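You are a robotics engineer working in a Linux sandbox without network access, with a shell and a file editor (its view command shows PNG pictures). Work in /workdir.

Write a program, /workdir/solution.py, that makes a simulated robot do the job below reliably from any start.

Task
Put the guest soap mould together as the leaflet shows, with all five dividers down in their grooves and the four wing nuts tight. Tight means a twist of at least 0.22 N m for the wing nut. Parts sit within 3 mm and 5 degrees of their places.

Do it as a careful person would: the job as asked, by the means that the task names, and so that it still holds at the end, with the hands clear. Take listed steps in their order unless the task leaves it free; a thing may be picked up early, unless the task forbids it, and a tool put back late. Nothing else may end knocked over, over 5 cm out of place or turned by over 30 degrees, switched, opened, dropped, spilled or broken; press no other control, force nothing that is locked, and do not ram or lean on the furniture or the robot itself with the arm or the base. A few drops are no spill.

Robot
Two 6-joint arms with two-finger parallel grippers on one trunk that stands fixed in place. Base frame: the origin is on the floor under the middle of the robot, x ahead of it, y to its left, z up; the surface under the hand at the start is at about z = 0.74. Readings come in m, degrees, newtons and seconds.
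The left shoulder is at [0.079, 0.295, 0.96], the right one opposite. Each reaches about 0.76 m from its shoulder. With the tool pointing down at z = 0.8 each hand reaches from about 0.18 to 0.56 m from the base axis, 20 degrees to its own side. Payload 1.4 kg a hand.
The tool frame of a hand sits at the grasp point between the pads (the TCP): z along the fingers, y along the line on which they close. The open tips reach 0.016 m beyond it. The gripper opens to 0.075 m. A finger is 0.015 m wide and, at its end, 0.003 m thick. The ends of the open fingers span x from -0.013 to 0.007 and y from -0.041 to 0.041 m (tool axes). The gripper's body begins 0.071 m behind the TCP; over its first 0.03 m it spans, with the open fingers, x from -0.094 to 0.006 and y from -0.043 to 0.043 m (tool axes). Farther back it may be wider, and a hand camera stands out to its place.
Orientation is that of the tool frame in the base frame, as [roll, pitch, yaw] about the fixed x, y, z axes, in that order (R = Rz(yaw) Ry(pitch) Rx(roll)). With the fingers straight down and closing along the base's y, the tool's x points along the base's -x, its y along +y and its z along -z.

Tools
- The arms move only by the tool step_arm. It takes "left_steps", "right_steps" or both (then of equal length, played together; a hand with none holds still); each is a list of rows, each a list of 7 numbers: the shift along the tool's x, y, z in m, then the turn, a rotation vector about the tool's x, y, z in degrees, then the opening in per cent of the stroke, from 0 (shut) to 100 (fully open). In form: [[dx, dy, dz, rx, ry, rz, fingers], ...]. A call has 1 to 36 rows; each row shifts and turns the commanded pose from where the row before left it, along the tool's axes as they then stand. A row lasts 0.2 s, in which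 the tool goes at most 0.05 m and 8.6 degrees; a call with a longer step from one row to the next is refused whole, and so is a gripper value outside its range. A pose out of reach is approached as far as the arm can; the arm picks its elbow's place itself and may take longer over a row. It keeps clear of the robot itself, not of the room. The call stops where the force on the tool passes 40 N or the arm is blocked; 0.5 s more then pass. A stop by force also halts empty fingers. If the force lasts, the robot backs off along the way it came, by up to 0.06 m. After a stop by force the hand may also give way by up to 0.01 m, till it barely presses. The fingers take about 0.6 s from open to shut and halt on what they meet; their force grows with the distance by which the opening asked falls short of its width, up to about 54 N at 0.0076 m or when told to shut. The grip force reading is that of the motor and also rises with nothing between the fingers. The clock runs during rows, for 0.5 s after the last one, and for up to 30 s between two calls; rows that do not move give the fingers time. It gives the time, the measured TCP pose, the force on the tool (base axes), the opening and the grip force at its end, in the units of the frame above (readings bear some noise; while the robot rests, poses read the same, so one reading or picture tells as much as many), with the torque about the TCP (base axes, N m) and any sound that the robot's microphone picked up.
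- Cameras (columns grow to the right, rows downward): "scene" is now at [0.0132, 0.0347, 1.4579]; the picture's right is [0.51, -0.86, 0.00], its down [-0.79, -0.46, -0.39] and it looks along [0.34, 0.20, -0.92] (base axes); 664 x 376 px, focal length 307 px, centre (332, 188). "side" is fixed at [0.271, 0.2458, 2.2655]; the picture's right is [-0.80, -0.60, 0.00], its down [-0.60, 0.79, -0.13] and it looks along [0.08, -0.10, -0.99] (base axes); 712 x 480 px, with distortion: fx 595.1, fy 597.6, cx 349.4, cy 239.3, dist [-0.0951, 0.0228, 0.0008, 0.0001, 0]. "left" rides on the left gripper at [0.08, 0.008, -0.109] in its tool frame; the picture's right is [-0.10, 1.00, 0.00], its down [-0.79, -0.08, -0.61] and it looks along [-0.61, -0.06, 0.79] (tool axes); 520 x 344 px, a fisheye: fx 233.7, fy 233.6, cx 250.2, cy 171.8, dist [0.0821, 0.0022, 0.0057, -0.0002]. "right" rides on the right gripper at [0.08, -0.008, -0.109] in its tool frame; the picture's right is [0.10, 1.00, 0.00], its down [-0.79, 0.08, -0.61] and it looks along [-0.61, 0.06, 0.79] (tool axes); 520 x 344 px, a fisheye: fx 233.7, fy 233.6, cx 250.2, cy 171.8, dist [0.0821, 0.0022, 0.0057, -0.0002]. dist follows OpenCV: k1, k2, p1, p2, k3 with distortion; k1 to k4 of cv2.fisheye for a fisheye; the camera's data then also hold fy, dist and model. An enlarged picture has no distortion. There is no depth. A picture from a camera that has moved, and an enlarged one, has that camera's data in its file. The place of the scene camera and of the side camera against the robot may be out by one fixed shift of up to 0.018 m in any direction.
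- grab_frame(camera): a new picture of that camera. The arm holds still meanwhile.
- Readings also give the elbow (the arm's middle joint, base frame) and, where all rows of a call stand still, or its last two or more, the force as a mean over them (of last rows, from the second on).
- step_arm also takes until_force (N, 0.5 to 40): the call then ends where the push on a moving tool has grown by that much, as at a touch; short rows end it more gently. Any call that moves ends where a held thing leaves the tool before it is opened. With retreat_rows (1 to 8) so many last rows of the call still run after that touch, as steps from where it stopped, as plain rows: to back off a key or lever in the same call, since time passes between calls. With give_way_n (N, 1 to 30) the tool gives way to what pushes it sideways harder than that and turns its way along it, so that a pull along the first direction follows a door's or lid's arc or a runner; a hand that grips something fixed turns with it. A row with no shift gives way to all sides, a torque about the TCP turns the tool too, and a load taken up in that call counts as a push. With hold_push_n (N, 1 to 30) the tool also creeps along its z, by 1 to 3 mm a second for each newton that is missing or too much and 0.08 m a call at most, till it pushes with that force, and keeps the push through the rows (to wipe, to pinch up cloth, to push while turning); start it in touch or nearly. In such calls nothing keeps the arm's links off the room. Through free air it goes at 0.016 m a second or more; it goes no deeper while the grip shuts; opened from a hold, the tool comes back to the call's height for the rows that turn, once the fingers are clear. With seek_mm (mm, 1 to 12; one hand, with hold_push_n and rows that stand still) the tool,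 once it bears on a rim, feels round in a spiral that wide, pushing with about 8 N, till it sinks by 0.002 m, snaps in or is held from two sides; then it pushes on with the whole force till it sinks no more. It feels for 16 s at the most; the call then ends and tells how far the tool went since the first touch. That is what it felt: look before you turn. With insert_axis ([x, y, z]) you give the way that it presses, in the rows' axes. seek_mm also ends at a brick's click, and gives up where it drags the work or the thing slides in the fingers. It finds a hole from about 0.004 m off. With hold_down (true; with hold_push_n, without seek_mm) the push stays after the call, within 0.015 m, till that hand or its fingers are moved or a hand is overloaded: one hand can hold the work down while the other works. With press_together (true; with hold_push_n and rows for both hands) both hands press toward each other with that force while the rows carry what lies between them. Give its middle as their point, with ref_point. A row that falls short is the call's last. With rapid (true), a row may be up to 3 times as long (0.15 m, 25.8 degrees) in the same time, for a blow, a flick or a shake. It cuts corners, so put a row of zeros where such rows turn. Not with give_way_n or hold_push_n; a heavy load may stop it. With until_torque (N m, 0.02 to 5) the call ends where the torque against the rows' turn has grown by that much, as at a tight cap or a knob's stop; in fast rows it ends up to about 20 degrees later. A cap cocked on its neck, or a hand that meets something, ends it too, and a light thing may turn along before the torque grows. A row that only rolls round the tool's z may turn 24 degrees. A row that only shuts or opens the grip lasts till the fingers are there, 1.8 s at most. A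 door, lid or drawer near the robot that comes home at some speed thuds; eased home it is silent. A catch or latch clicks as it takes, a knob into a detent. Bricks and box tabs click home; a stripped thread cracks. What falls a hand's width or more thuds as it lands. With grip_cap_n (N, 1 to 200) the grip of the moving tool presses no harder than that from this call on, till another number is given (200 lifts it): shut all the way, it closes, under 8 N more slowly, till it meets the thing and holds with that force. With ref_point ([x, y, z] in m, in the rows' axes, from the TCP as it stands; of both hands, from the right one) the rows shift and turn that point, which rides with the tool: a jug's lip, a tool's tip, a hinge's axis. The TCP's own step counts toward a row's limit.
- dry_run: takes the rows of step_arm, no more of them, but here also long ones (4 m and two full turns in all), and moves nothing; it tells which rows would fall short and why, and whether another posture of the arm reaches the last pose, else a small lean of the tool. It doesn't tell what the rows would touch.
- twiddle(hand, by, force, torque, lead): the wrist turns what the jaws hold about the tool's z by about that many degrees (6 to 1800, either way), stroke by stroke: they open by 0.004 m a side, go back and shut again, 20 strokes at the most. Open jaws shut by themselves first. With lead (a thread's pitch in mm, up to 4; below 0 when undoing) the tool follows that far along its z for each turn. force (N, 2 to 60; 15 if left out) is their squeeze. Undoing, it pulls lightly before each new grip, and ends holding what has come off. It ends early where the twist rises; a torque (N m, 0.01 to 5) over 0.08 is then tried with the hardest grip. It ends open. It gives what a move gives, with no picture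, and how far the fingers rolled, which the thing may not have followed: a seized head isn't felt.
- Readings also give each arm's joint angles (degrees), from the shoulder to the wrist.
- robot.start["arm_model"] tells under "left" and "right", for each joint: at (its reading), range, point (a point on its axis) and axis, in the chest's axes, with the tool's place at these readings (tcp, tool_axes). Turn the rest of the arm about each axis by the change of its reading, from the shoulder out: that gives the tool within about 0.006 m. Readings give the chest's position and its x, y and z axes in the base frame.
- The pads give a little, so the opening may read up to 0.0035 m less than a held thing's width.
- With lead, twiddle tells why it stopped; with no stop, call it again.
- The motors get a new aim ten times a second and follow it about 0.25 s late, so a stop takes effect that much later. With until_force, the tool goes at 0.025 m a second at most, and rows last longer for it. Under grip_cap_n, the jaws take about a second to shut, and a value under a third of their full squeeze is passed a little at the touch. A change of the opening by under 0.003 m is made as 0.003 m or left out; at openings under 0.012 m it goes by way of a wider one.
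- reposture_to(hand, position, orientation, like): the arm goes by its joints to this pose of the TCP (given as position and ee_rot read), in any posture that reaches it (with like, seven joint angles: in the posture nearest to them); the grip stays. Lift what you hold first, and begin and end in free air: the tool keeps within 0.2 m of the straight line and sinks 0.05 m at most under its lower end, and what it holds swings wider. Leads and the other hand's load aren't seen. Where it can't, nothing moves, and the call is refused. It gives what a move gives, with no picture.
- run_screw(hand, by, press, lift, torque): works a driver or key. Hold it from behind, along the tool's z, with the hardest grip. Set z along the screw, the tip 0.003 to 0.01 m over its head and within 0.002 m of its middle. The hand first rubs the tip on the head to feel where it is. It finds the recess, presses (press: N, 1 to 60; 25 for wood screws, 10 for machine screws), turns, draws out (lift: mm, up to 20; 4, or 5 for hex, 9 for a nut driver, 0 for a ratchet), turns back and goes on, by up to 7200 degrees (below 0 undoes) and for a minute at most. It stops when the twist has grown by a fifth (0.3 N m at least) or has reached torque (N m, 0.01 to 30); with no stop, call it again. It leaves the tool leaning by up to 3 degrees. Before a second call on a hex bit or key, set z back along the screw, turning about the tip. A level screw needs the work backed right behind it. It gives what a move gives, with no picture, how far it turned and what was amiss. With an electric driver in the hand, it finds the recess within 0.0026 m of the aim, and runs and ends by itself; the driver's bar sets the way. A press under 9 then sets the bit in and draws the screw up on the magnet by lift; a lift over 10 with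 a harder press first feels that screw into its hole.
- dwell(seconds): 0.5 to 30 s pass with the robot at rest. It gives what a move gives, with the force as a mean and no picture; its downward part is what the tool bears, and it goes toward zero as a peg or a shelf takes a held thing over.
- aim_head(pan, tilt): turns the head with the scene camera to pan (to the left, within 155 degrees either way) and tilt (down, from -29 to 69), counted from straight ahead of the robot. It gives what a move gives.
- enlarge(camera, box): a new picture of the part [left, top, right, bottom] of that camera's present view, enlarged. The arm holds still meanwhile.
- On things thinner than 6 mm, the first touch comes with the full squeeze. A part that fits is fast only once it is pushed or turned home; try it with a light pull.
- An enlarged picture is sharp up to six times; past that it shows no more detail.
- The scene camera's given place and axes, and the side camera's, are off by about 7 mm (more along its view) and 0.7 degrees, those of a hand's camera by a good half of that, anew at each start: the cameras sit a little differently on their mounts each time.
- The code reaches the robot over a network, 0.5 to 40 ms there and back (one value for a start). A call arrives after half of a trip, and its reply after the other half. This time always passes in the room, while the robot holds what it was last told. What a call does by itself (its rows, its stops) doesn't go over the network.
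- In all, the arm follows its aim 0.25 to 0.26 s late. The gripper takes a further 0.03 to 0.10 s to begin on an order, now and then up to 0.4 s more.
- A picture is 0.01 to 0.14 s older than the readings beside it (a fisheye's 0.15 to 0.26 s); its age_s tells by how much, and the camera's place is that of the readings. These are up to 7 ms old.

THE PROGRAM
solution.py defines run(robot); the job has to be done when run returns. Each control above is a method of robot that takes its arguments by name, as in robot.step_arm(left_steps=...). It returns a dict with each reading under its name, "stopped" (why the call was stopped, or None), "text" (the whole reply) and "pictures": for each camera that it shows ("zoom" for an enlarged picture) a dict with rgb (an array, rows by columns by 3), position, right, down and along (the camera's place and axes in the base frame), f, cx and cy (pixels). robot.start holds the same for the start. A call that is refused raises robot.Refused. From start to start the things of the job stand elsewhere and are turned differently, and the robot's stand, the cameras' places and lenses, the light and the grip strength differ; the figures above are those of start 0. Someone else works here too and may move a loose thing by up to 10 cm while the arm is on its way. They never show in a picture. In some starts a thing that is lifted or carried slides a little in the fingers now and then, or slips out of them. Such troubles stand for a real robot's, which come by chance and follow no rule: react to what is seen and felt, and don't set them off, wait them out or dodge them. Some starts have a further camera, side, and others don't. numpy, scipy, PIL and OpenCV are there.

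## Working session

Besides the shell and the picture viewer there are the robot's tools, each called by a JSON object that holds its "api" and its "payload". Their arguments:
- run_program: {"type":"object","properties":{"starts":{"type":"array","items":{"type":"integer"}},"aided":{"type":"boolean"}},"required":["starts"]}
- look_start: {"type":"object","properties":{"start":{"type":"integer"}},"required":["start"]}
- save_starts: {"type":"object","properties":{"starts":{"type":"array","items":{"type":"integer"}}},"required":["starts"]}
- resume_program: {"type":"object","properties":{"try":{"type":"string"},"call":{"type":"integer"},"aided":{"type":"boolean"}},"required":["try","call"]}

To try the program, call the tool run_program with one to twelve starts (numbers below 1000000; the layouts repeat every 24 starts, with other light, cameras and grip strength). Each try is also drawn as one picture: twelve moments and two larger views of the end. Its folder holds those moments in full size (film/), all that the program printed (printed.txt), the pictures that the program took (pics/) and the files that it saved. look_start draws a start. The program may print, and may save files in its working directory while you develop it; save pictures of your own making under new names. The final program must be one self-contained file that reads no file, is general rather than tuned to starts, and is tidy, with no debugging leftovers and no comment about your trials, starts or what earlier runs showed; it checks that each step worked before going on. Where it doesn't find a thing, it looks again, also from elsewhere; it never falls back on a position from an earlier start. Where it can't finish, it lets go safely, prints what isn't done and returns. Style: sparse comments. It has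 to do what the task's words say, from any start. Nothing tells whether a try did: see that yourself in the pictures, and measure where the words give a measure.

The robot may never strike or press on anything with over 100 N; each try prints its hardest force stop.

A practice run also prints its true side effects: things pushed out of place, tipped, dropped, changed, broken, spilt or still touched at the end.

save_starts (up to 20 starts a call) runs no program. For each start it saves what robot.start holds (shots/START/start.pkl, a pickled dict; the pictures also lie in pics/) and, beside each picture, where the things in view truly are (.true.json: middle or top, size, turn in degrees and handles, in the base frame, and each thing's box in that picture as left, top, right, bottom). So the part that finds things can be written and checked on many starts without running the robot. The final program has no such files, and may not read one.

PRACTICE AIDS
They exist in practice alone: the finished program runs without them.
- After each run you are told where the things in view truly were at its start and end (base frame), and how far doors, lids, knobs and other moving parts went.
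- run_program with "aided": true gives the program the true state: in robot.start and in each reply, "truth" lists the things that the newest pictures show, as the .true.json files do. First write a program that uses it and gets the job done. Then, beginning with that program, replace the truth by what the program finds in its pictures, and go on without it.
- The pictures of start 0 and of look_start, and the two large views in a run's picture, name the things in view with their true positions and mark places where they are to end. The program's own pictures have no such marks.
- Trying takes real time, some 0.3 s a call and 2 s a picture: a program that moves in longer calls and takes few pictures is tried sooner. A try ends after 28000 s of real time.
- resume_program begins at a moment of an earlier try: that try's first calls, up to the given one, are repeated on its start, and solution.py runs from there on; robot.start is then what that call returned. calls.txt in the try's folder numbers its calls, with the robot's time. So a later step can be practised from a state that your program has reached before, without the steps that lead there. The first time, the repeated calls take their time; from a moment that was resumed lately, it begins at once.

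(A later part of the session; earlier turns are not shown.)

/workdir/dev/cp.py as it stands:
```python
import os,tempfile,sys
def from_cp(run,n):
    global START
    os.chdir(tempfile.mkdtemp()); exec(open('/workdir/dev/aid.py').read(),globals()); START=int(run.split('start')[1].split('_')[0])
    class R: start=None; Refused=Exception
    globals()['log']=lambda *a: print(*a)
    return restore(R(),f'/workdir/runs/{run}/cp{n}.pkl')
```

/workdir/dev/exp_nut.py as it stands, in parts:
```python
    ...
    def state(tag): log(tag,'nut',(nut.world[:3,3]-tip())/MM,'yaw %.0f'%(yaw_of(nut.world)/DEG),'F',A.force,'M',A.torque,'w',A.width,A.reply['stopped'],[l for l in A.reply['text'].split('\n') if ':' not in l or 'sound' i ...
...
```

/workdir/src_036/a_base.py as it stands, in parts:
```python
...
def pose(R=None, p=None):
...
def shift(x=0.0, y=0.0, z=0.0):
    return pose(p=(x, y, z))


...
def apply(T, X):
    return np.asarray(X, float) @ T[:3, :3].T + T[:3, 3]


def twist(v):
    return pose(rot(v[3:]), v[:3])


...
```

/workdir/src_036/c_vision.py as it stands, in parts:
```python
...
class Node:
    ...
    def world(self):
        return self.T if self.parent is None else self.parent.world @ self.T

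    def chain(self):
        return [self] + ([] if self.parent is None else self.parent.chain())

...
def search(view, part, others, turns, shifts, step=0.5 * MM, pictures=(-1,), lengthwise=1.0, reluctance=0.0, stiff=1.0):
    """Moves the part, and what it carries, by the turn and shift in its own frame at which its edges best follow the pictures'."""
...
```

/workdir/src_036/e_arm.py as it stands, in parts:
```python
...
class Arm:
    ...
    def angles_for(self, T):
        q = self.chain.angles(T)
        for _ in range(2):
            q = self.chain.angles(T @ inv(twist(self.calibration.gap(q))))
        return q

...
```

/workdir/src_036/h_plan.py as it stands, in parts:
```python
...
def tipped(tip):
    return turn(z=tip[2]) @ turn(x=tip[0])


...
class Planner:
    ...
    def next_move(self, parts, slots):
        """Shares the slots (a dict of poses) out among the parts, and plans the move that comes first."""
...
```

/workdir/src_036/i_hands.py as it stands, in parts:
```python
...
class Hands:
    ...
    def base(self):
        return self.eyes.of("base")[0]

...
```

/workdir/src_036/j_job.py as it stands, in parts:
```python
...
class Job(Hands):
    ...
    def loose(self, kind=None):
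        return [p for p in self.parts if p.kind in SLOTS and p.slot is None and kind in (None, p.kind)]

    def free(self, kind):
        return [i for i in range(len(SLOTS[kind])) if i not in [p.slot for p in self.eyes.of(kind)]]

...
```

```bash
cd /workdir && cat src/g_survey.py src/f_world.py
```

```text
# ---------------------------------------------------------------- the view from the head

CELL = 2 * MM
CORNER = np.array([-0.1, -0.6])
CELLS = CORNER + CELL * np.moveaxis(np.mgrid[:560, :750], 0, -1)
COUNTS = dict(base=1, long=2, short=2, yellow=2, blue=3, bar=2, nut=4)
SLIDING = sigmas(4, 4, 0.01, 0.01, 0.01, 3)


def lookup(image, X):
    index = ((X[..., :2] - CORNER) / CELL + 0.5).astype(int)
    return image[np.clip(index[..., 0], 0, image.shape[0] - 1), np.clip(index[..., 1], 0, image.shape[1] - 1)]


def fill(image, uv, value):
    cv2.fillConvexPoly(image, cv2.convexHull((np.clip(uv, -9999, 9999) * 16).astype(np.int32)), value, shift=4)


def paint(image, X, value):
    fill(image, (X[:, 1::-1] - CORNER[::-1]) / CELL, value)


def disc(radius):
    n = int(round(radius / CELL))
    return (np.hypot(*np.mgrid[-n:n + 1, -n:n + 1]) <= n + 0.45).astype(np.uint8)


def depth_inside(mask):
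    return cv2.distanceTransform(mask.astype(np.uint8), cv2.DIST_L2, 5) * CELL


def rectangles(field, length, width, most=6):
    """Flat poses at which a rectangle of this size best matches the field, with their scores."""
    every = 1 + int(width / 0.04)
    seeds = CELLS[::every, ::every][field[::every, ::every] > 0.4]
    seeds = seeds[::1 + len(seeds) // 6000]
    if not len(seeds):
        return []
    xs, out = np.linspace(-0.47, 0.47, 12) * length, 3 * MM + every * CELL
    inner = [(x, y * max(width / 2 - CELL * every, 0)) for x in xs for y in (-1, 1)]
    sides = [(x, y * (width / 2 + out)) for x in xs for y in (-1, 1)]
    ends = [(x * (length / 2 + out), y * width) for x in (-1, 1) for y in (-0.3, 0, 0.3)]
    points = np.array(inner + sides + ends)
    weights = np.r_[[1 / 24] * 24, [-0.6 / 24] * 24, [-0.4 / 6] * 6]
    yaws = np.arange(0, 180, 3 if width > 8 * MM else 1.5) * DEG
    scores = np.array([lookup(field, seeds[:, None] + points @ rot(yaw * UP)[:2, :2].T) @ weights for yaw in yaws])
    yaws, scores = yaws[scores.argmax(0)], scores.max(0)
    found = []
    while len(found) < most and scores.max() > 0.3:
        k = scores.argmax()
        T = flat(*seeds[k], yaws[k])
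        found.append((T, scores[k]))
        local = np.abs((seeds - seeds[k]) @ T[:2, :2])
        scores[(local[:, 0] < 0.6 * length) & (local[:, 1] < width / 2 + out)] = 0
    return found


class Survey:
    """Finds the parts, the table top and what else stands on it."""

    def __init__(self, eyes):
        self.eyes, self.parts = eyes, eyes.parts
        self.mount, self.head, self.phantoms = np.eye(4), None, []

    def look(self, pan, tilt):
        if self.head != (pan, tilt):
            self.eyes.robot.aim_head(pan=pan, tilt=tilt)
            self.head = pan, tilt
        whole = self.eyes.picture("scene")
        w, h = whole.size // 3
        canvas = np.zeros((3 * whole.size[1], 3 * whole.size[0], 3), np.float32)
        focal, centre = 3 * whole.focal, 3 * whole.centre + 1
        for box in [(i * w, j * h, i * w + w + 1, j * h + h + 1) for j in range(3) for i in range(3)]:
            tile = self.eyes.robot.enlarge(camera="scene", box=[int(v) for v in box])["pictures"]["zoom"]
            k = focal[0] / tile["f"]
            M = np.c_[k * np.eye(2), centre - k * (np.array([tile["cx"], tile["cy"]]) - 0.5)]
            cv2.warpAffine(tile["rgb"].astype(np.float32), M, canvas.shape[1::-1], canvas, cv2.INTER_LINEAR, cv2.BORDER_TRANSPARENT)
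        self.picture = Picture(dict(tile, rgb=canvas, f=focal[0], cx=centre[0] + 0.5, cy=centre[1] + 0.5), whole.hue)
        self.camera = Node(whole.given @ self.mount)
        self.view = View(self.camera, [self.picture], [frozen(body) for arm in self.eyes.arms for body in arm.bodies])

    def pixels(self, X):
        return self.picture.project(apply(inv(self.camera.T), X))

    def from_above(self, image, z):
        uv = self.pixels(np.dstack([CELLS, np.full(CELLS.shape[:2], TABLE + z)])).astype(np.float32)
        return cv2.remap(image, uv[..., 0], uv[..., 1], cv2.INTER_LINEAR)

    def colours(self, z):
        return self.picture.classify(self.from_above(self.picture.rgb, z))

    def footprints(self, colour, low, high):
        """Where an upright column of this colour could stand, apart from the parts already found."""
        colours = [YELLOW, WOOD] if colour == YELLOW else [colour]
        field = np.min([self.colours(z)[..., colours].sum(-1) for z in np.linspace(low, high, 2 + int((high - low) / 0.014))], 0)
        for part in self.parts:
            paint(field, apply(part.world, part.shape.hull.corners), 0.0)
        return field * self.table

    def find_table(self):
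        green = cv2.morphologyEx((self.colours(0)[..., GREEN] > 0.6).astype(np.uint8), cv2.MORPH_OPEN, disc(5 * MM))
        count, labels, stats, _ = cv2.connectedComponentsWithStats(cv2.dilate(green, disc(14 * MM)))
        if count < 2:
            raise Trouble("the table is not in view")
        spots = CELLS[(labels == 1 + stats[1:, cv2.CC_STAT_AREA].argmax()) & (green > 0)]
        self.table, lower_rim = np.zeros_like(green), np.zeros_like(green)
        paint(self.table, spots, 1)
        paint(lower_rim, spots + 0.035 * (spots - self.camera.T[:2, 3]), 1)
        self.table &= lower_rim

    def match(self, part, reaches=(5, 3, 2, 1)):
        """Fits a part that lies on the table, and tells how well its outline agrees with the picture."""
        start = part.T
        Fit([self.view], [part], {part: level(part, SLIDING)}, self.parts, reaches)
        found = part.T
        support = Fit([self.view], [part], {part: (level(part, SLIDING + sigmas(0, 0, 12, 0.5, 0.5, 0)), start)}, self.parts, (4, 2, 1)).support(part)[0]
        part.T = found
        return support

    def find(self, kind, strict):
        """Looks for parts of a kind that stand on the table; if strict, only for those that are in plain view."""
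        shape = SHAPES[kind]
        length, width, height = shape.size
        field = self.footprints(shape.colour, height - 0.003 if kind == "base" else 0.004, height - 0.003)
        found = []
        for T, score in rectangles(field, length, width):
            part = Part(kind, T)
            support = self.match(part)
            if kind in WALLS and groove_side(self.view, part, self.parts) < 0:
                part.T = part.T @ turn(z=np.pi)
            log("   find", kind, part.middle[:2], "%.2f %.2f %.2f" % (score, support, self.shown(part)))
            if support > 0.35 and not (strict and min(score, support, self.shown(part)) < 0.75):
                found.append((score + support, part))
        self.adopt(kind, found)

    def adopt(self, kind, found):
        """Takes on the best of the scored finds; those that a close look has failed to confirm before come last."""
        def rank(find):
            return 0.4 * sum(np.linalg.norm(find[1].middle - p.middle) < 0.012 for p in self.phantoms if p.kind == kind) - find[0]

        self.parts += [part for _, part in sorted(found, key=rank)[:self.wanted(kind)]]

    def traces(self, kind):
        """Places where a missing part's colour shows, on the table or above it."""
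        shape = SHAPES[kind]
        colour = self.picture.classify(self.picture.rgb, strict=True)[..., shape.colour].copy()
        for part in self.parts:
            if part.shape.colour == shape.colour:
                fill(colour, self.pixels(apply(part.world, part.shape.hull.corners)), 0.0)
        found = rectangles(self.from_above(colour, 0.035) * self.table, 0.8 * shape.size[0], shape.size[1], 2)
        return [T[:3, 3] + 0.035 * UP for T, _ in found]

    def unexplained(self, z):
        """The cells that show neither the table nor a known part."""
        known = np.zeros(self.picture.rgb.shape[:2], np.uint8)
        for part in self.parts:
            for solid in part.shape.solids:
                fill(known, self.pixels(apply(part.world, solid.corners)), 1)
        known = self.from_above(cv2.dilate(known, np.ones((7, 7), np.uint8)), z)
        return (self.colours(z)[..., GREEN] < 0.35) & (known == 0) & (self.table > 0)

    def find_nuts(self):
        odd = self.unexplained(6 * MM).astype(np.uint8)
        count, labels, stats, _ = cv2.connectedComponentsWithStats(cv2.dilate(odd, disc(2 * MM)))
        found = []
        for i in range(1, count):
            spots = CELLS[(labels == i) & (odd > 0)] if max(stats[i, 2:4]) * CELL < 0.055 else []
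            if len(spots) > 12:
                nut = Part("nut", flat(*spots.mean(0), 0))
                score = search(self.view, nut, self.parts, [turn(z=a * DEG) for a in range(0, 180, 10)], grid(0.009, 0.009, 0, MM), MM)
                if score > 0.24:
                    found.append((score + min(len(spots), 50) / 200, nut))
        self.adopt("nut", found)

    def find_rack(self):
        """Any one divider suggests places for the full rack; the best of them is fitted with all five."""
        kinds = ["yellow"] * 2 + ["blue"] * 3
        ys = RACK_PITCH * np.arange(2, -3, -1)
        fields = {kind: self.footprints(SHAPES[kind].colour, 0.024, 0.053) for kind in DIVIDERS}
        guesses = np.array([T @ turn(z=flip) @ shift(x, -y) for kind, field in fields.items()
                            for T, _ in rectangles(field, *SHAPES[kind].size[:2], 3) for flip in (0, np.pi)
                            for y in ys for x in np.arange(-25, 26) * CELL])
        if not len(guesses):
            return
        rows = [(cv2.dilate(fields[kind], disc(CELL)), SHAPES[kind].size[0] / 2, y) for kind, y in zip(kinds, ys)]
        rows += [(self.colours(0.019)[..., BROWN], 0.035, y - RACK_PITCH / 2) for y in ys[:4]]
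        score = 0
        for field, half, y in rows:
            xs = np.r_[np.linspace(-1, 1, 16) * (half - 0.002), np.outer((-1, 1), half + np.array([4, 8, 12]) * MM).ravel()]
            X = guesses[:, None, :3, 3] + np.c_[xs, 0 * xs + y, 0 * xs] @ guesses[:, :3, :3].swapaxes(1, 2)
            score = score + lookup(field, X) @ np.r_[[1 / 16] * 16, [-0.1] * 6]
        if score.max() > 2.5:
            rack = Part("rack", guesses[score.argmax()])
            group = [rack] + [Part(kind, shift(0, y, RACK_FLOOR), rack) for kind, y in zip(kinds, ys)]
            Fit([self.view], group, {rack: SLIDING}, self.parts, (5, 3, 2, 1))
            self.parts += group

    def align(self):
        """The parts' known sizes and the flat table tell the camera's height and tilt."""
        parts = [p for p in self.parts if p.kind != "nut"]
        loose = {p: level(p, SLIDING * (0.3 if p.parent else 3)) for p in parts}
        loose[self.camera] = level(self.camera, sigmas(0.01, 0.01, 12, 0.8, 0.8, 0.01)), self.picture.given
        Fit([self.view], parts, loose, reaches=(4, 3, 2, 1, 1))

    def find_clutter(self):
        """Heights of everything else: pink card lies flat, small things are low, large ones may stand up steeply."""
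        odd = cv2.morphologyEx(self.unexplained(0).astype(np.uint8), cv2.MORPH_OPEN, disc(3 * MM))
        odd = cv2.morphologyEx(odd, cv2.MORPH_CLOSE, disc(8 * MM))
        colours = self.colours(0)
        count, labels, stats, _ = cv2.connectedComponentsWithStats(odd)
        height = np.where(depth_inside(1 - self.table) > 0.04, 0.05, 0.0)
        for i in range(1, count):
            blob = labels == i
            if stats[i, cv2.CC_STAT_AREA] * CELL ** 2 < 0.008:
                height[blob] = 0.035
            else:
                pink = cv2.blur(colours[..., OTHER], (15, 15)) > 0.5
                height[blob] = np.where(pink, 0.008, 0.02 + 3 * depth_inside(blob & ~pink | (self.table == 0)))[blob]
        x, y = np.moveaxis(CELLS, -1, 0)
        height[(x < 0.167) & (np.abs(y) < 0.44)] = 0.115
        height[np.hypot(x, y) < 0.06] = 0.7
        for arm in self.eyes.arms:
            height[np.linalg.norm(CELLS - arm.chain.root[:2], axis=-1) < 0.085] = 0.35
        self.clutter = (TABLE + np.minimum(height, 0.7)).astype(np.float32)

    def follow(self, root):
        """Finds the base or the rack again, with what it carries, even if it has been pushed aside."""
        group = [root] + [p for p in self.parts if p.parent is root]
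        support = Fit([self.view], group, {root: SLIDING}, self.parts, (4, 2, 1)).support(*group)[0]
        log("  review", root.kind, support)
        if support < 0.55:
            before = root.T
            search(self.view, root, self.parts, turns_about((0, 0, 0), UP, range(-40, 41, 2)), grid(0.12, 0.12, 0, 3 * MM), 3 * MM)
            if Fit([self.view], group, {root: SLIDING}, self.parts, (4, 2, 1)).support(*group)[0] < support + 0.1:
                root.T = before

    def shown(self, part):
        """The share of a part that is in view."""
        X, eye = apply(part.world, part.shape.rows[::4, :3]), self.camera.T[:3, 3]
        covered = np.any([hidden(p, eye, X, 0.0) for p in self.parts + self.view.hiding if p is not part], 0)
        return np.mean(self.picture.inside(self.pixels(X)) & ~covered)

    def review(self):
        """Lines the camera up with the known parts, and forgets the loose ones that are no longer where they were."""
        loose = [p for p in self.parts if p.parent is None and p.kind not in ("base", "rack")]
        self.phantoms += [p for p in loose if p.lost]
        self.parts[:] = [p for p in self.parts if p not in self.phantoms]
        parts = [p for p in self.parts if p.kind != "nut" and (p.parent is None or isinstance(p.parent, Part))]
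        Fit([self.view], parts, {self.camera: level(self.camera, sigmas(3, 3, 3, 0.5, 0.5, 0.5))}, self.parts, (6, 4, 2, 1))
        for root in self.eyes.of("base") + self.eyes.of("rack"):
            self.follow(root)
        for part in loose:
            if part in self.parts and self.shown(part) > 0.6 and (part.kind == "nut" or self.match(part) < 0.55):
                self.parts.remove(part)
        for part in self.parts:
            part.lost = False

    def wanted(self, kind):
        return COUNTS[kind] - sum(p.shape.name == SHAPES[kind].name for p in self.parts)

    def missing(self):
        return [kind for kind in COUNTS if self.wanted(kind)]

    def run(self, pan=15, tilt=58):
        self.look(pan, tilt)
        first = not self.parts
        if not first:
            self.review()
        self.find_table()
        for kind in self.missing():
            if kind not in ("nut", *DIVIDERS):
                self.find(kind, strict=kind == "bar" and not first)
        if not self.eyes.of("rack"):
            self.find_rack()
        if first and self.parts:
            self.align()
            self.find_table()
        self.mount = inv(self.picture.given) @ self.camera.T
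        self.find_nuts()
        self.find_clutter()


# ---------------------------------------------------------------- looking

STANDING = sigmas(1.0, 1.0, 0.1, 0.1, 0.1, 0.5)
RACKED = sigmas(1.5, 1.0, 0.2, 1.0, 0.2, 0.7)
FITTED = sigmas(0.5, 0.5, 0.2, 0.4, 0.1, 0.3)
GRIPPED = sigmas(1.0, 0.3, 1.0, 0.4, 0.7, 0.5)
DISTURBED = sigmas(4, 4, 0.1, 0.1, 0.1, 3)
FALLEN = sigmas(5, 5, 5, 10, 4, 4)
WALLS, DIVIDERS = ("long", "short"), ("yellow", "blue")


def level(node, sigma):
    """The covariance, in the node's own axes, of sigmas given in the table's axes."""
    A = np.kron(np.eye(2), node.world[:3, :3].T)
    return A @ np.diag(sigma ** 2) @ A.T


class Part(Node):
    def __init__(self, kind, T, parent=None):
        super().__init__(T, SHAPES[kind], parent)
        self.kind, self.slot, self.done, self.lost, self.relays = kind, None, False, False, 0
        self.nominal = None if parent is None else T

    @property
    def propped(self):
        """Whether the part is loose but does not stand flat on the table."""
        return self.parent is None and (abs(self.T[2, 3] - TABLE) > 1.5 * MM or self.T[2, 2] < np.cos(2 * DEG))

    def belief(self):
        """How far the part may have strayed since it was last seen, and from where."""
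        if self.parent is None:
            return 0.25 * FALLEN if self.propped else level(self, STANDING)
        if not isinstance(self.parent, Part):
            return GRIPPED
        return RACKED if self.slot is None else FITTED, blend(self.nominal, self.T, 0.75)

    @property
    def middle(self):
        return apply(self.world, UP * self.shape.size[2] / 2)


class Eyes:
    def __init__(self, robot, arms):
        self.robot, self.arms = robot, arms
        self.hues, self.parts, self.earlier = {}, [], None

    def of(self, kind):
        return [part for part in self.parts if part.kind == kind]

    def picture(self, camera, box=None):
        if box is None:
            picture = Picture(self.robot.grab_frame(camera=camera)["pictures"][camera], self.hues.get(camera))
            self.hues.setdefault(camera, picture.hue)
            return picture
        return Picture(self.robot.enlarge(camera=camera, box=[int(v) for v in box])["pictures"]["zoom"], self.hues.get(camera))

    def view(self, arm, details=(), half=50):
        """The hand camera's picture, with enlarged ones round the given points."""
        if not arm.still:
            arm.wait()
        pictures = [self.picture(arm.hand)]
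        for X in details:
            uv = np.clip(pictures[0].project(apply(inv(arm.camera.world), X)), half, pictures[0].size - half)
            pictures.append(self.picture(arm.hand, np.r_[uv - half, uv + half]))
        return View(arm.camera, pictures, [body for a in self.arms for body in a.bodies])

    def in_sight(self, view):
        near = []
        for part in self.parts:
            X = apply(inv(view.camera.world) @ part.world, part.shape.rows[::7, :3])
            limit = 0.2 if part.kind == "nut" else 0.36
            if np.sum(view.pictures[0].inside(view.pictures[0].project(X)) & (np.linalg.norm(X, axis=1) < limit)) > 3:
                near.append(part)
        return near

    def shows(self, view, part):
        return len(visible_edges(part, view, self.parts)["X"]) > 60

    def calibrate_mount(self, arm):
        """Finds where the camera sits, from the open fingertips."""
        view = self.view(arm, [apply(f.world, UP * 0.008) for f in arm.fingers], 45)
        view.hiding = []
        given, best = arm.camera.T, (0, arm.camera.T)
        for depth in (0, -0.008, 0.008):
            arm.camera.T = given @ shift(z=depth)
            fit = Fit([view], arm.fingers, {arm.camera: (sigmas(4, 4, 8, 0.05, 0.05, 0.3), given)}, reaches=(5, 3, 2, 1, 0.5))
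            best = max(best, (min(fit.support(f)[0] for f in arm.fingers), arm.camera.T), key=lambda b: b[0])
        arm.camera.T = best[1]
        return best[0] > 0.55

    def fit(self, arm, view, unsure=None, reaches=(4, 2, 1, 0.5)):
        """Fits the hand and the parts in sight to a view, and learns from it where the arm truly is."""
        parts = self.in_sight(view)
        expected = arm.tool.T.copy()
        loose = {arm.tool: (arm.calibration.doubt(arm.q, arm.slack), expected)}
        for part in parts + [p.parent for p in parts if isinstance(p.parent, Part)]:
            loose[part] = (unsure or {}).get(part, part.belief())
        self.earlier = {node: node.T for node in loose}, arm.calibration.state.copy(), arm.calibration.cov.copy()
        if np.sqrt(np.trace(loose[arm.tool][0][3:, 3:])) > 2 * DEG:
            swing_onto(view, parts, arm.tool)
            Fit([view], parts, {arm.tool: loose[arm.tool]}, self.parts, (12, 8, 5, 3))
        fit = Fit([view], parts, loose, self.parts, reaches)
        arm.calibration.learn(arm.q, arm.slack, untwist(inv(expected) @ arm.tool.T), fit.doubt(arm.tool))
        return fit

    def confirm(self, arm, fit, part):
        """Takes the last fit back unless it shows the part, or what it carries, where it was expected."""
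        support, count = fit.support(part, *[p for p in self.parts if p.parent is part])
        log("  confirm", part.kind, "%.2f/%d" % (support, count), "across %.2f/%d" % fit.support(part, across=True))
        if support < 0.45 or count < 15:
            poses, arm.calibration.state, arm.calibration.cov = self.earlier
            for node, T in poses.items():
                node.T = T
            part.lost = True
            raise Lost(f"the {part.shape.name} is not where it was")
```

```bash
cd /workdir && cat > /tmp/x.py <<'E'
exec(open('/workdir/dev/cp.py').read())
j=from_cp('036_start75',522)
kind='nut'
m=j.planner.next_move(j.loose(kind), {i: j.base.world @ SLOTS[kind][i] for i in j.free(kind)})
a=m.arm
print([ (x.calibration.state[17:20]/MM).round(1) for x in j.arms], (a.calibration.state[:6]/DEG).round(1))
T=m.part.world@tipped(m.tip)@GRASPS['nut'].poses[m.grasp]
for nm,dz,e in (('goal',0,np.zeros(6)),('got1',0.025,np.array([1.71,19.38,-16.79,-0.1,0.17,8.8])),('got2',0,np.array([1.79,19.09,-39.56,0.16,0.86,9.95])),('hover',0.048,np.zeros(6))):
    W=shift(z=dz)@T@twist(e*U); q=a.angles_for(W); R=a.chain.pose(q)
    X=apply(R,np.array([[-0.094,y,z] for y in (-0.043,0.043) for z in (-0.071,-0.1)]))
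    print(nm,(q/DEG).round(1),R[:3,3].round(3),X.round(3).tolist())
E
python3 /tmp/x.py 2>&1 | tail; grep -l "near the robot" runs/0[23]*/log.txt; grep -c "does not follow" runs/03*/log.txt | grep -v ":0"
```

```text
[array([21. ,  8.7, -0.6]), array([8.8, 8.1, 1.1])] [-0.  -0.1  0.2 -2.   1.7  2.8]
goal [  59.1   33.1  103.7   44.5   -2.3 -104.2] [ 0.27 -0.03  0.76] [[0.192, 0.043, 0.83], [0.194, 0.043, 0.859], [0.168, -0.039, 0.831], [0.169, -0.039, 0.86]]
got1 [ 58.3  24.8 104.7  51.8  -2.  -96.2] [ 0.26 -0.04  0.8 ] [[0.199, 0.036, 0.871], [0.201, 0.036, 0.9], [0.162, -0.042, 0.872], [0.164, -0.042, 0.901]]
got2 [ 58.7  25.2 105.   50.9  -1.3 -94.7] [ 0.26 -0.04  0.8 ] [[0.2, 0.037, 0.868], [0.201, 0.037, 0.897], [0.162, -0.04, 0.869], [0.163, -0.04, 0.898]]
hover [  59.    25.9  101.1   54.2   -2.3 -104.3] [ 0.27 -0.03  0.8 ] [[0.193, 0.043, 0.878], [0.194, 0.043, 0.907], [0.168, -0.039, 0.879], [0.17, -0.039, 0.908]]
runs/029_start19/log.txt
runs/036_start75/log.txt
runs/035_start43/log.txt:1
runs/035_start51/log.txt:1
runs/036_start75/log.txt:1
```

```bash
cd /workdir && cat dev/aid.py | cut -c1-260; cat src/i_mate.py; sed -n '340,352p;380,402p' runs/036_start75/log.txt | cut -c1-200
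```

```text
exec(open('/workdir/dev/lib.py').read())
import traceback
LOG=open('log.txt','w'); NPIC=[0]; T0=time.time(); CALLS=[0]
def log(*a): print('%4d %4d'%(time.time()-T0,CALLS[0]),*a,file=LOG,flush=True)
START=int(os.getcwd().split('start')[-1].split('_')[0]) if 'start' in os.getcwd() else 0
def snap(fit,view,tag):
    NPIC[0]+=1; mosaic([draw(fit,p) for p in view.pictures],f'fit{NPIC[0]:03d}.jpg',cols=len(view.pictures),size=(900,700) if len(view.pictures)>1 else (1040,690))
_fit=Eyes.fit
def fit_logged(self,arm,view,*a,tag='',**k):
    T=arm.tool.T.copy(); old={p:p.T.copy() for p in self.parts}; f=_fit(self,arm,view,*a,**k); snap(f,view,tag)
    log(f'  . fit{NPIC[0]}',arm.hand[0],(untwist(inv(T)@arm.tool.T)/U).round(1),' '.join('%s:%.2f/%d'%(p.kind[:2],*f.support(p)) for p in f.nodes[1:] if sum(m['rim'].sum() for m in f.matches if m['part'] is p)>15))
    if arm.held and arm.held in f.nodes: log('  .    held change',untwist(inv(old[arm.held])@arm.held.T)/U,'sd',np.sqrt(np.diag(f.doubt(arm.held)))/U,'%.2f/%d'%f.support(arm.held))
    return f
Eyes.fit=fit_logged
KNOWN={'stopped','text','clock','position','ee_rot','force','torque','gripper_width','grip_force','joint angles','elbow','chest position','chest axes','head pan, tilt','pictures','truth','mean force'}
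TRUTH=[]; BASE=[]; SHOTS=[]
def true_error(job,p):
    c=[t for t in TRUTH if KEY.get(t['name'])==KEY_OF.get(p.kind,p.kind)]
    if not c or not BASE: return None
    b=BASE[0]; Tb=flat(*b['centre'][:2],yaw_of(job.base.world)+wrap(b['yaw']*DEG-yaw_of(job.base.world),np.pi),b['foot_top_z'][0]); M=job.base.world@inv(Tb)
    t=min(c,key=lambda t:np.linalg.norm(apply(M,t['centre'])-p.middle)); X=apply(p.world,p.shape.hull.corners)[:,2]-job.base.world[2,3]+b['foot_top_z'][0]
    return np.r_[apply(inv(p.world),apply(M,t['centre']))-UP*p.shape.size[2]/2,np.array(t['foot_top_z'])-(X.min(),X.max()),t.get('tilt',0)*MM,np.arccos(min(p.world[2,2],1))/DEG*MM]/MM
_study=Hands.study
def study(self,arm):
    p=arm.held; st=dict(kind=p.kind,T=p.T.copy(),gripped=p.gripped.copy(),cam=arm.camera.T.copy(),width=arm.width)
    f=_study(self,arm); after=p.T; e=true_error(self,p); p.T=st['T']; e0=true_error(self,p); p.T=after
    if e is not None:
        log('  TRUE-model',p.kind,'before',e0.round(1),'after',e.round(1)); st.update(e0=e0,e=e,after=after,shots=SHOTS[-2:],hue=self.eyes.hues[arm.hand],tool=arm.tool.T)
        pickle.dump(st,open(f'study{NPIC[0]:03d}.pkl','wb'))
    return f
Hands.study=study
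_insert=Hands.insert
def insert(self,move):
    _insert(self,move); e=true_error(self,move.part)
    if e is not None: log('  TRUE-placed',e.round(1))
Hands.insert=insert
def say(m):
    g=GRASPS[m.part.kind]; return '%s%s %s c%.1f dx%d l%d%s'%(m.part.kind,'>%d'%m.slot if m.slot is not None else ' RELAY',m.arm.hand[0],m.cost,g.along[m.grasp],g.lean[m.grasp],' tip%d/%d'%tuple(np.round(m.tip[::2]/DEG)) if m.tip is not None and m.tip.any() el
class Counted:
    def __init__(s,r): s.r=r; s.start=r.start; s.Refused=r.Refused
    def __getattr__(s,n):
        f=getattr(s.r,n)
        def g(**k):
            CALLS[0]+=1; r=f(**k)
            if r.get('truth'): TRUTH[:]=r['truth'] if isinstance(r['truth'],list) else r['truth']['things']; BASE[:]=[t for t in TRUTH if t['name']=='mould base'] or BASE
            for k in r.get('pictures',{}): SHOTS.append(r['pictures'][k]); del SHOTS[:-4]
            if r.get('stopped') and 'torque grew' not in r['stopped']: log('  !',n,r['stopped'][:150])
            if 'sound' in r.get('text','').lower() or 'heard' in r.get('text','').lower(): log('  ! sound',[l for l in r['text'].split('\n') if 'sound' in l.lower() or 'heard' in l.lower()])
            return r
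        return g
def checkpoint(job):
    st=dict(parts=[(p.kind,p.T,p.slot,p.nominal,job.parts.index(p.parent) if p.parent in job.parts else None) for p in job.parts],
        arms=[{k:v for k,v in a.__dict__.items() if k in('chain','calibration','aim','q','slack','opening','width')}|dict(cam=a.camera.T,tool=a.tool.T) for a in job.arms],
        done=[p.done for p in job.parts],place=job.place,pulls=job.pulls_left,mount=job.survey.mount,head=job.survey.head,hues=job.eyes.hues,cam=job.survey.camera.T,clutter=job.survey.clutter,table=job.survey.table,working=job.working and job.working.hand,cali
    for a in st['arms']: a['chain']=a['chain'].__dict__; a['calibration']=(a['calibration'].state,a['calibration'].cov)
    import gzip; pickle.dump(st,gzip.open(f'cp{CALLS[0]}.pkl','wb',1)); log('checkpoint')
def restore(robot,path):
    import gzip; st=pickle.load(gzip.open(path,'rb')); reply=robot.start; robot.start=pickle.load(open(f'/workdir/shots/{START%24}/start.pkl','rb'))
    CALLS[0]=int(path.split('cp')[-1][:-4]); job=Job(robot)
    for k,T,slot,nom,_ in st['parts']: p=Part(k,T); p.slot=slot; p.nominal=nom; job.parts.append(p)
    for p,r in zip(job.parts,st['parts']): p.parent=None if r[4] is None else job.parts[r[4]]
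    for a,d in zip(job.arms,st['arms']):
        a.chain.__dict__.update(d.pop('chain')); a.calibration.state,a.calibration.cov=d.pop('calibration'); a.camera.T=d.pop('cam'); a.tool.T=d.pop('tool'); a.__dict__.update(d)
    for p,d in zip(job.parts,st.get('done',[p.slot is not None for p in job.parts])): p.done=d
    job.place,job.pulls_left,job.survey.mount,job.survey.head=st.get('place',job.base.T),st.get('pulls',0),st.get('mount',np.eye(4)),st.get('head')
    job.eyes.hues=st['hues']; job.survey.camera=Node(st['cam']); job.survey.clutter=st['clutter']; job.survey.table=st['table']
    job.working=([a for a in job.arms if a.hand==st['working']]+[None])[0]; job.calibrated=[a for a in job.arms if a.hand in st['calibrated']]
    return job
def nut_shortcut(full=1):
    _stroke,_screw=Threading.stroke,Hands.screw; n=[0]
    def stroke(self):
        self.count=getattr(self,'count',0)+1
        return _stroke(self) or (n[0]>=full and self.count>=1)
    def screw(self,move):
        _screw(self,move)
        if n[0]>=full: move.part.done=True
        n[0]+=move.part.done
    Threading.stroke,Hands.screw=stroke,screw
def dump(job,views,spot):
    import gzip
    pickle.dump(dict(spot=spot,views=[(v.camera.T,{k:(x.astype(np.float16) if k=='rgb' else x) for k,x in v.pictures[0].__dict__.items() if k!='grain'},[b.T for b in v.hiding]) for v in views],parts=[(p.kind,p.world) for p in job.parts],truth=list(TRUTH),base=
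KEY_OF=dict(on_edge='bar')


ON_STUDS = ("long", "bar")
BACK = 10.5


class Mating:
    """Steers a held part over its slot.

    A stance is, in mm: the shift toward the end away from the camera, then the sideways shift of that end and of the
    near end, then the heights of their lower corners.
    """

    def __init__(self, eyes, move):
        self.eyes, self.arm, self.part, self.kind, self.slot = eyes, move.arm, move.part, move.part.kind, move.slot
        self.base, self.length = eyes.of("base")[0], self.part.shape.size[0]
        self.way = turn(z=np.pi * round(yaw_of(inv(self.base.world @ SLOTS[self.kind][self.slot]) @ move.goal) / np.pi))
        self.far = -np.sign(apply(inv(self.part.T), self.arm.camera.T[:3, 3])[0])
        self.entry = ENTRY[self.kind] / MM

    def seat(self):
        """Where the part belongs, going by where the walls that hold its ends have come to stand."""
        T = SLOTS[self.kind][self.slot]
        hosts = [p for p in self.eyes.of(dict(short="long", yellow="short", blue="long").get(self.kind)) if p.slot is not None]
        if len(hosts) == 2:
            ends = apply(T, np.outer((-0.5, 0.5), (self.length, 0, 0))) + WALL_H * UP
            for end in ends:
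                host = min(hosts, key=lambda p: np.linalg.norm(p.T[:3, 3] - end))
                end[:] = apply(host.T @ inv(host.nominal), end)
            T = flat(*ends.mean(0)[:2], np.arctan2(*(ends[1] - ends[0])[1::-1]), T[2, 3])
        return self.base.world @ T @ self.way

    def aim(self, *stance):
        x, far_y, near_y, far_z, near_z = np.array(stance) * MM
        slant = turn(0, self.far * (near_z - far_z) / self.length, self.far * (far_y - near_y) / self.length)
        return self.seat() @ shift(self.far * x, (far_y + near_y) / 2, (far_z + near_z) / 2) @ slant @ inv(self.part.T)

    def stance(self):
        ends = apply(inv(self.seat()) @ self.part.world, np.outer((0.5, -0.5), (self.far * self.length, 0, 0))) / MM
        return np.r_[self.far * ends[:, 0].mean(), ends[:, 1], ends[:, 2]]

    def steer(self, *legs):
        """Each leg is a stance and the number of rows to get there."""
        stances = [self.stance()]
        for *stance, rows in legs:
            stances += list(np.linspace(stances[-1], stance, rows + 1)[1:])
        return self.arm.run(self.arm.track([self.aim(*stance) for stance in stances[1:]]))

    def over(self, height):
        return self.aim(0, 0, 0, height, height)

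    def hover(self):
        if self.kind in ON_STUDS:
            return self.over(self.entry + 18)
        return self.aim(-BACK, 0, 0, self.entry + 15, self.entry + 27)

    def onto_studs(self):
        above, below = self.over(self.entry + 4), self.entry - 9
        self.arm.glide(above, 0.003)
        self.arm.settle(above, sigmas(1, 1, 2.5, 0.8, 0.5, 0.4), 4)
        log("  above", self.stance())
        self.steer((0, 0, 0, below, below, 5))
        for size in (2.2, 3):
            log("  pressed", self.stance(), self.arm.force)
            if self.stance()[3:].max() < self.entry - 4.5:
                return True
            self.arm.shake(self.over(below), size)
        return self.stance()[3:].max() < self.entry - 4.5

    def into_grooves(self, attempt):
        """The far end dips into the mould and feels along the wall for its groove; then the near end comes down."""
        top, push, wide = WALL_H / MM, 4 + 0.7 * attempt, 4.5 + 0.7 * attempt
        low, high = top - 12.5 - 2.5 * attempt, top + 7 - attempt
        sweep = ((0.55 * wide, 2), (-wide, 6), (wide, 7), (0, 3))
        follow = -1 if self.kind == "blue" else 1
        dip = (-BACK - attempt, 0, 0, low, high)
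        self.steer((*dip, 7))
        log("  dipped", self.stance(), self.arm.force)
        if self.stance()[3] > low + 3 or abs(self.stance()[1]) > 2.2:
            self.arm.shake(self.aim(*dip))
            log("  shaken", self.stance(), self.arm.force)
        self.steer((push, 0, 0, low, high, 5), *[(push, y, follow * y, low, high, rows) for y, rows in sweep], (push, 0, 0, top - 10, top - 10, 7))
        log("  lowered", self.stance(), self.arm.force)
        if self.stance()[4] > top - 6.5:
            self.steer(*[(push, 0, y, top - 10, top - 10, rows) for y, rows in sweep], (1.5, 0, 0, top - 12, top - 12, 2))
            log("  swept", self.stance(), self.arm.force)
        return self.stance()[3:].max() < top - 5

    def enter(self, attempt):
        return (self.onto_studs() if self.kind in ON_STUDS else self.into_grooves(attempt)) and self.press_home(attempt)

    def press_home(self, attempt):
        """Goes down in stages, so that a jam is felt before it is forced, and shakes the part where it sticks."""
        height, stage, jams = self.stance()[3:].mean(), 11, 0
        while jams < 3:
            goal = height - stage if height > stage + 2 else -3.5
            self.steer((0, 0, 0, goal, goal, 1 + int((height - goal) / 5)))
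            if goal < 0 or self.stance()[3:].mean() > goal + 4.5:
                self.arm.shake(self.over(goal - 2 * jams * (goal < 0)), 2.1 + 0.3 * jams)
            height = self.stance()[3:].mean()
            log("  down", self.stance(), self.arm.force)
            if self.stance()[3:].max() < 2 and goal < -2.5 or abs(self.stance()[0]) > 6.5:
                break
            jams, stage = (jams + 1, 11) if height > goal + 4.5 else (jams, 16)
        self.arm.run([self.arm.q] * 2)
        return height < (7 if attempt == 0 else 18)

    def withdraw(self):
        *place, far, near = self.stance()
        lift = max(self.entry + 6 - min(far, near), 0)
        self.steer((*np.clip(place, -2, 2), far + lift, near + lift, 1 + int(lift / 6)))
        self.arm.glide(self.hover(), 0.005)
1094  402   reference [-0.53  0.03  1.5  -0.34 -0.27  0.13]
1113  407   . fit72 r [-0.1 -0.2  1.   0.2 -0.  -0.1] ba:0.88/105 lo:0.95/214 lo:0.79/98 sh:0.91/60 sh:0.80/41 ba:0.93/57 ye:0.83/118 ye:0.78/49 bl:0.54/62 bl:0.74/67 bl:0.62/40
1113  407   .    held change [-0.01  0.01 -0.04  0.05 -0.06 -0.03] sd [0.86 0.22 0.91 0.22 0.71 0.21] 0.54/62
1113  407   study [0. 0. 0.] across 0.79/48
1113  407   TRUE-model blue before [-2.1 -0.1  1.6  2.2  0.5  5.   5.5] after [-2.  -0.1  1.6  2.2  0.6  5.   5.4]
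1113  407   confirm base 0.83/792 across 0.50/77
1120  408   dipped [-7.88  2.28  2.3  43.17 60.28] [-0.4  0.1  2.7]
1126  409   shaken [-3.11  6.56  6.48 43.96 59.39] [2.8 3.2 1.5]
1143  410   lowered [ 4.86  3.49  2.93 41.8  41.05] [0.5 2.  0.7]
1159  411   swept [ 4.45  4.78  4.67 41.54 39.94] [0.7 1.3 1.8]
1171  416   . fit73 r [ 0.2  0.3 -0.3 -0.  -0.1 -0.1] ba:0.79/68 lo:0.98/211 lo:0.81/125 sh:0.90/60 sh:0.70/38 ba:0.93/56 ye:0.86/114 ye:0.80/51 bl:0.53/61 bl:0.66/60 bl:0.62/40
1171  416   .    held change [ 0.13 -0.02 -0.03 -0.03 -0.03 -0.03] sd [0.86 0.24 0.91 0.23 0.72 0.23] 0.53/61
1171  416   study [0. 0. 0.] across 0.72/44
1378  456   . fit76 r [ 0.  -0.1 -0.   0.1 -0.  -0. ] ba:0.59/54 lo:0.98/203 lo:0.79/115 sh:0.87/55 sh:1.00/31 ba:0.93/57 ye:0.84/128 ye:0.78/42 bl:0.62/72 bl:0.70/64 bl:0.62/40
1378  456   .    held change [ 0.15  0.05 -0.05  0.01 -0.06  0.02] sd [0.85 0.18 0.91 0.22 0.71 0.18] 0.62/72
1378  456   study [0. 0. 0.] across 0.77/48
1378  456   TRUE-model blue before [-1.   0.7  1.7  3.   0.8  4.   5.2] after [-1.1  0.6  1.7  3.   0.9  4.   5.2]
1378  456   confirm base 0.81/732 across 0.56/85
1384  457   dipped [-10.39  -0.18  -0.27  32.5   51.11] [-1.7 -1.   0.7]
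1401  458   lowered [ 4.68  1.21  1.06 41.05 39.85] [1.4 3.7 1.2]
1414  459   swept [ 4.74  0.7   1.24 39.33 37.27] [0.4 1.7 1.3]
1426  464   . fit77 r [ 0.3  0.5  0.2  0.1  0.  -0.1] ba:0.57/73 lo:0.98/196 lo:0.84/115 sh:0.92/59 sh:1.00/31 ba:0.85/51 ye:0.84/127 ye:0.75/40 bl:0.62/72 bl:0.64/56 bl:0.59/38
1426  464   .    held change [ 0.1   0.04 -0.04  0.   -0.04  0.02] sd [0.86 0.2  0.91 0.22 0.71 0.2 ] 0.62/72
1426  464   study [0. 0. 0.] across 0.76/47
1426  464   TRUE-model blue before [-1.7  0.3  1.5  3.2  1.3  5.   5.5] after [-1.7  0.3  1.6  3.2  1.4  5.   5.4]
1426  464   confirm base 0.80/735 across 0.52/80
1431  465   dipped [-7.95  1.63  1.28 35.15 54.33] [ 0.2 -1.3  0.9]
1438  466   shaken [-10.9   -0.92  -0.94  25.01  45.85] [ 1.3  5.2 -0.3]
1457  467   lowered [ 3.81 -0.54 -0.46 29.65 30.67] [ 2.3  4.6 -0.1]
1460  468   down [ 0.99  0.07  0.03 17.56 17.76] [1.8 2.  0.2]
1471  470   down [ 2.17  0.83  0.83  0.82 -0.02] [-0.7 -0.6 -0.4]
1480  475   . fit78 r [ 0.2 -0.3  1.2  0.1 -0.  -0.1] ba:0.56/39 lo:0.93/130 lo:0.82/90 sh:0.89/32 sh:0.81/35 ba:0.96/23 ye:0.84/76 ye:0.55/18 bl:0.88/53 bl:0.88/51 bl:0.67/39
1481  475   . fit79 r [-0.1 -0.   0.1  0.   0.  -0. ] ba:0.90/63 lo:0.92/119 lo:0.81/89 sh:0.89/32 sh:0.81/34 ba:0.96/23 ye:0.82/74 ye:0.55/18 bl:0.90/53 bl:0.89/51 bl:0.67/38
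1481  475   placed blue [-0.27  0.26 -0.85 -0.32  0.02 -0.21] [-0.82 -0.87] 0.90/53 across 0.77/17
1481  475   TRUE-placed [ 1.5 -0.5  1.6  2.   1.5  0.   0.5]
1481  475 checkpoint
```

```bash
cd /workdir && for f in runs/036_*/log.txt; do awk '/ search /{if(p!=""&&c==$2){print p, $NF; p=""} else {p=$NF;c=$2}}' $f; done | awk '$1!=$2' | tr '\n' ';'; echo; cat > dev/att.py <<'E'
import sys,glob,re,collections
res=collections.defaultdict(list)
for f in sorted(sum((glob.glob(f'/workdir/runs/{r}_*/log.txt') for r in sys.argv[1:]),[])):
    kind=None;n=0
    for l in open(f):
        w=l[10:].split()
        if not w: continue
        if w[0]=='MOVE': kind=re.split('[> ]',w[1])[0]; n=0
        if w[0] in('dipped','above'): n+=1
        if w[0]=='placed' and n: res[kind].append(n); n=0
for k,v in res.items(): print(k,sorted(collections.Counter(v).items()))
E
python3 dev/att.py 036; grep -h "placed nut" runs/036_*/log.txt | cut -c10-140 | head -40
```

```text
0.10 0.09;0.35 0.36;0.03 0.09;0.32 0.30;
long [(1, 15), (2, 1)]
short [(1, 16)]
yellow [(1, 16)]
blue [(1, 16), (2, 5), (3, 1), (4, 1), (6, 1)]
bar [(1, 16)]
nut [(1, 32)]
   placed nut [  1.28  -2.3  -11.15] [-0.76 -2.49 -0.16  0.2   0.    0.6 ] counted -11.0 0.43/57
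   placed nut [-1.28 -0.17 -9.46] [-1.1   0.65  1.53  0.02 -0.06 23.38] counted -11.0 0.76/168
   placed nut [  0.62   0.04 -11.15] [-0.64 -0.06 -0.15 -0.   -0.17 23.08] counted -11.0 0.89/157
   placed nut [-0.09 -0.31 -8.45] [ 0.01  0.3   2.55  0.35 -0.15 23.98] counted -11.0 0.74/177
   placed nut [  0.41   1.01 -11.55] [ 1.13  0.07 -0.55  0.07  0.14 24.04] counted -11.0 0.87/146
   placed nut [ -0.15   0.42 -11.58] [ 0.06 -0.46 -0.58 -0.1  -0.13 20.22] counted -11.0 0.78/126
   placed nut [  0.82  -0.03 -12.27] [-0.85 -0.05 -1.26  0.09 -0.16 19.58] counted -11.0 0.80/130
   placed nut [-1.17 -0.07 -9.77] [ 1.11  0.4   1.23 -0.01 -0.13 22.55] counted -11.0 0.87/191
   placed nut [  0.71   0.46 -10.95] [-0.6  -0.64  0.05  0.27 -0.24 25.13] counted -11.0 0.85/202
   placed nut [  0.2    0.45 -11.02] [ 0.4   0.37 -0.02 -0.19  0.14 24.76] counted -11.0 0.59/105
   placed nut [  0.45   0.04 -10.42] [ 0.45 -0.11  0.58 -0.12  0.2  24.52] counted -11.0 0.89/211
   placed nut [  0.85  -0.27 -12.26] [-0.88  0.07 -1.26  0.38 -0.4  24.61] counted -11.0 0.81/145
   placed nut [  0.29   0.69 -11.97] [ 0.79  0.14 -0.96  0.17  0.05 20.81] counted -11.0 0.73/119
   placed nut [-0.63 -0.07 -9.46] [-0.6   0.18  1.54  0.08  0.26 23.28] counted -11.0 0.92/220
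   placed nut [-1.   -0.32 -9.67] [-0.78  0.67  1.33  0.12 -0.19 22.9 ] counted -11.0 0.78/159
   placed nut [-1.31 -0.   -6.98] [ 1.25  0.34  4.02  0.51 -0.09 22.85] counted -11.0 0.79/189
   placed nut [-0.42 -0.83 -8.44] [-0.92 -0.    2.56 -0.14 -0.1  23.6 ] counted -11.0 0.81/173
   placed nut [  1.21  -0.45 -11.81] [-1.3  -0.09 -0.81  0.2  -0.25 24.  ] counted -11.0 0.77/137
   placed nut [  0.85   0.49 -11.7 ] [-0.93 -0.42 -0.7  -0.11 -0.11 19.81] counted -11.0 0.88/153
   placed nut [  0.11   0.76 -11.37] [ 0.33  0.73 -0.37 -0.04  0.02 25.71] counted -11.0 0.88/132
   placed nut [  0.71   0.35 -11.25] [ 0.81 -0.03 -0.25 -0.05  0.35 19.99] counted -11.0 0.91/148
   placed nut [ -0.48  -0.43 -10.46] [ 0.22  0.58  0.54 -0.21 -0.01 14.55] counted -11.0 0.59/138
   placed nut [-0.51 -0.05 -9.88] [ 0.49  0.19  1.12 -0.31  0.15 14.79] counted -11.0 0.69/164
   placed nut [-0.32  1.19 -8.9 ] [ 1.01 -0.77  2.11  0.51 -0.07 25.17] counted -11.0 0.79/187
   placed nut [  1.13   0.24 -11.58] [ 1.16 -0.2  -0.58 -0.    0.21 24.26] counted -11.0 0.92/164
   placed nut [-1.79  0.48 -6.98] [-1.86  0.14  4.02 -0.57  0.09 24.12] counted -11.0 0.77/183
   placed nut [  0.86  -0.2  -11.32] [ 0.76 -0.43 -0.32  0.09 -0.08 23.19] counted -11.0 0.91/160
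   placed nut [ 0.25  0.23 -9.83] [ 0.33 -0.08  1.16 -0.05  0.08 23.93] counted -11.0 0.76/169
   placed nut [-0.16  0.1  -8.4 ] [ 0.18 -0.07  2.6   0.43 -0.14 24.07] counted -11.0 0.81/192
   placed nut [  0.67   1.04 -11.49] [ 1.28  0.08 -0.49 -0.07  0.15 23.91] counted -11.0 0.82/138
   placed nut [-0.56 -0.03 -9.91] [-0.38  0.4   1.09 -0.12  0.12 24.61] counted -11.0 0.87/192
   placed nut [  0.76  -0.32 -11.29] [-0.77  0.2  -0.29  0.06 -0.26 23.08] counted -11.0 0.88/175
```

```bash
cd /workdir && cat > dev/tq.py <<'E'
import sys,glob,re,numpy as np
for f in sorted(sum((glob.glob(f'/workdir/runs/{r}_*/log.txt') for r in sys.argv[1:]),[])):
    free=[];ex=[];out=[]
    for l in open(f):
        w=l[10:].split()
        if not w: continue
        if w[0] in('stroke','extra','turned'):
            g=re.findall(r'\[([^\]]*)\]',l); tq=float(g[2].split()[2]); ang=float(re.search(r'\] (\S+) \[',l).group(1))
            (ex if w[0]=='extra' else free).append((tq,ang))
        if w[:2]==['placed','nut'] and ex:
            fr=np.array(free[:-1])[:,0] if len(free)>1 else np.array([np.nan])
            out.append('n%d free %.2f..%.2f stop %.2f@%d end %.2f@%d'%(len(free),fr.min(),fr.max(),*free[-1],*ex[-1])); free=[];ex=[]
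    print(f.split('/')[-2][4:],' | '.join(out))
E
python3 dev/tq.py 036; grep -B12 -m1 "placed nut" runs/036_start54/log.txt | cut -c10-150
```

```text
start49 n13 free 0.01..0.07 stop -0.05@58 end 0.52@70 | n13 free 0.04..0.09 stop -0.05@56 end 0.46@68 | n13 free -0.01..0.09 stop -0.03@51 end 0.48@68 | n13 free 0.00..0.09 stop 0.01@56 end 0.44@68
start54 n13 free 0.00..0.09 stop -0.01@55 end 0.45@68 | n13 free 0.02..0.08 stop -0.09@50 end 0.44@63 | n13 free 0.03..0.08 stop -0.10@48 end 0.43@64 | n13 free 0.04..0.09 stop -0.04@55 end 0.45@68
start55 n13 free 0.04..0.09 stop -0.02@56 end 0.43@65 | n13 free 0.02..0.09 stop -0.05@52 end 0.50@65 | n13 free 0.02..0.08 stop -0.02@54 end 0.51@67 | n13 free 0.00..0.08 stop 0.00@55 end 0.45@64
start57 n13 free 0.00..0.08 stop -0.10@54 end 0.43@66 | n13 free 0.02..0.10 stop -0.03@55 end 0.44@68 | n13 free 0.00..0.07 stop -0.09@51 end 0.45@68 | n13 free 0.02..0.09 stop -0.02@54 end 0.43@67
start71 n13 free 0.04..0.09 stop -0.09@57 end 0.49@70 | n13 free -0.01..0.08 stop -0.06@55 end 0.52@72 | n13 free 0.02..0.12 stop -0.01@49 end 0.45@66 | n13 free 0.01..0.11 stop -0.04@87 end 0.48@103
start75 n13 free 0.02..0.08 stop -0.08@51 end 0.46@67 | n13 free 0.00..0.10 stop -0.06@90 end 0.43@111 | n13 free -0.01..0.08 stop -0.09@51 end 0.43@68 | n13 free 0.02..0.11 stop -0.08@55 end 0.50@75
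start87 n13 free 0.00..0.10 stop -0.04@54 end 0.49@63 | n13 free 0.00..0.11 stop -0.05@54 end 0.47@70 | n13 free 0.03..0.09 stop -0.07@54 end 0.43@67 | n13 free 0.03..0.07 stop -0.03@54 end 0.44@70
start89 n13 free 0.02..0.11 stop -0.04@55 end 0.44@68 | n13 free 0.02..0.10 stop -0.02@57 end 0.45@69 | n13 free 0.01..0.08 stop -0.10@55 end 0.43@67 | n13 free 0.02..0.10 stop 0.02@53 end 0.45@70
    back [-0.64 -0.31 -0.18  0.13 -0.01 -0.05] [-0.64 -0.31 -0.18  0.13 -0.01 -0.05]
    stroke [ 0.17  0.06 -9.99] 179.8 [-0.9 -0.2  0.2] [-0.07  0.01  0.04] 0.0136
    back [-0.58 -0.78 -0.83  0.28  0.   -0.22] [-0.58 -0.78 -0.83  0.28  0.   -0.22]
    stroke [ -0.25  -0.25 -10.9 ] 179.6 [-3.5 -3.2 -0.1] [ 0.18 -0.15  0.07] 0.0129
    back [ 0.31  0.51  0.33  0.08 -0.2   0.16] [ 0.31  0.51  0.33  0.08 -0.2   0.16]
    stroke [  0.25  -0.12 -10.13] 55.7 [-1.3 -1.1  0. ] [-0.01 -0.07 -0.01] 0.0129
      extra 4 [  0.24  -0.69 -10.27] 57.6 [1.23 1.54 2.98] [-0.02 -0.05  0.24] 0.0129
      extra 8 [  0.47  -0.92 -10.28] 61.1 [1.19 1.18 1.9 ] [-0.05 -0.07  0.35] 0.0129
      extra 12 [  0.46  -0.91 -10.27] 64.8 [1.36 0.8  1.87] [0.05 0.06 0.39] 0.0129
      extra 16 [  0.55  -1.01 -10.26] 68.3 [0.92 0.83 3.03] [-0.11 -0.03  0.45] 0.0129
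   . fit99 r [ 0.2  0.6  0.9  0.   0.  -0. ] ba:0.57/141 lo:0.90/134 lo:0.81/47 sh:0.39/7 ba:0.81/148 ra:0.89/95 ye:0.96/74 ye:0.94/120 bl:0.
   . fit100 r [ 0.  0. -0.  0.  0. -0.] ba:0.58/139 lo:0.91/127 lo:0.86/49 sh:0.39/7 ba:0.81/149 ra:0.89/95 ye:0.97/75 ye:0.94/124 bl:0.59/27
   placed nut [  0.41   1.01 -11.55] [ 1.13  0.07 -0.55  0.07  0.14 24.04] counted -11.0 0.87/146
```

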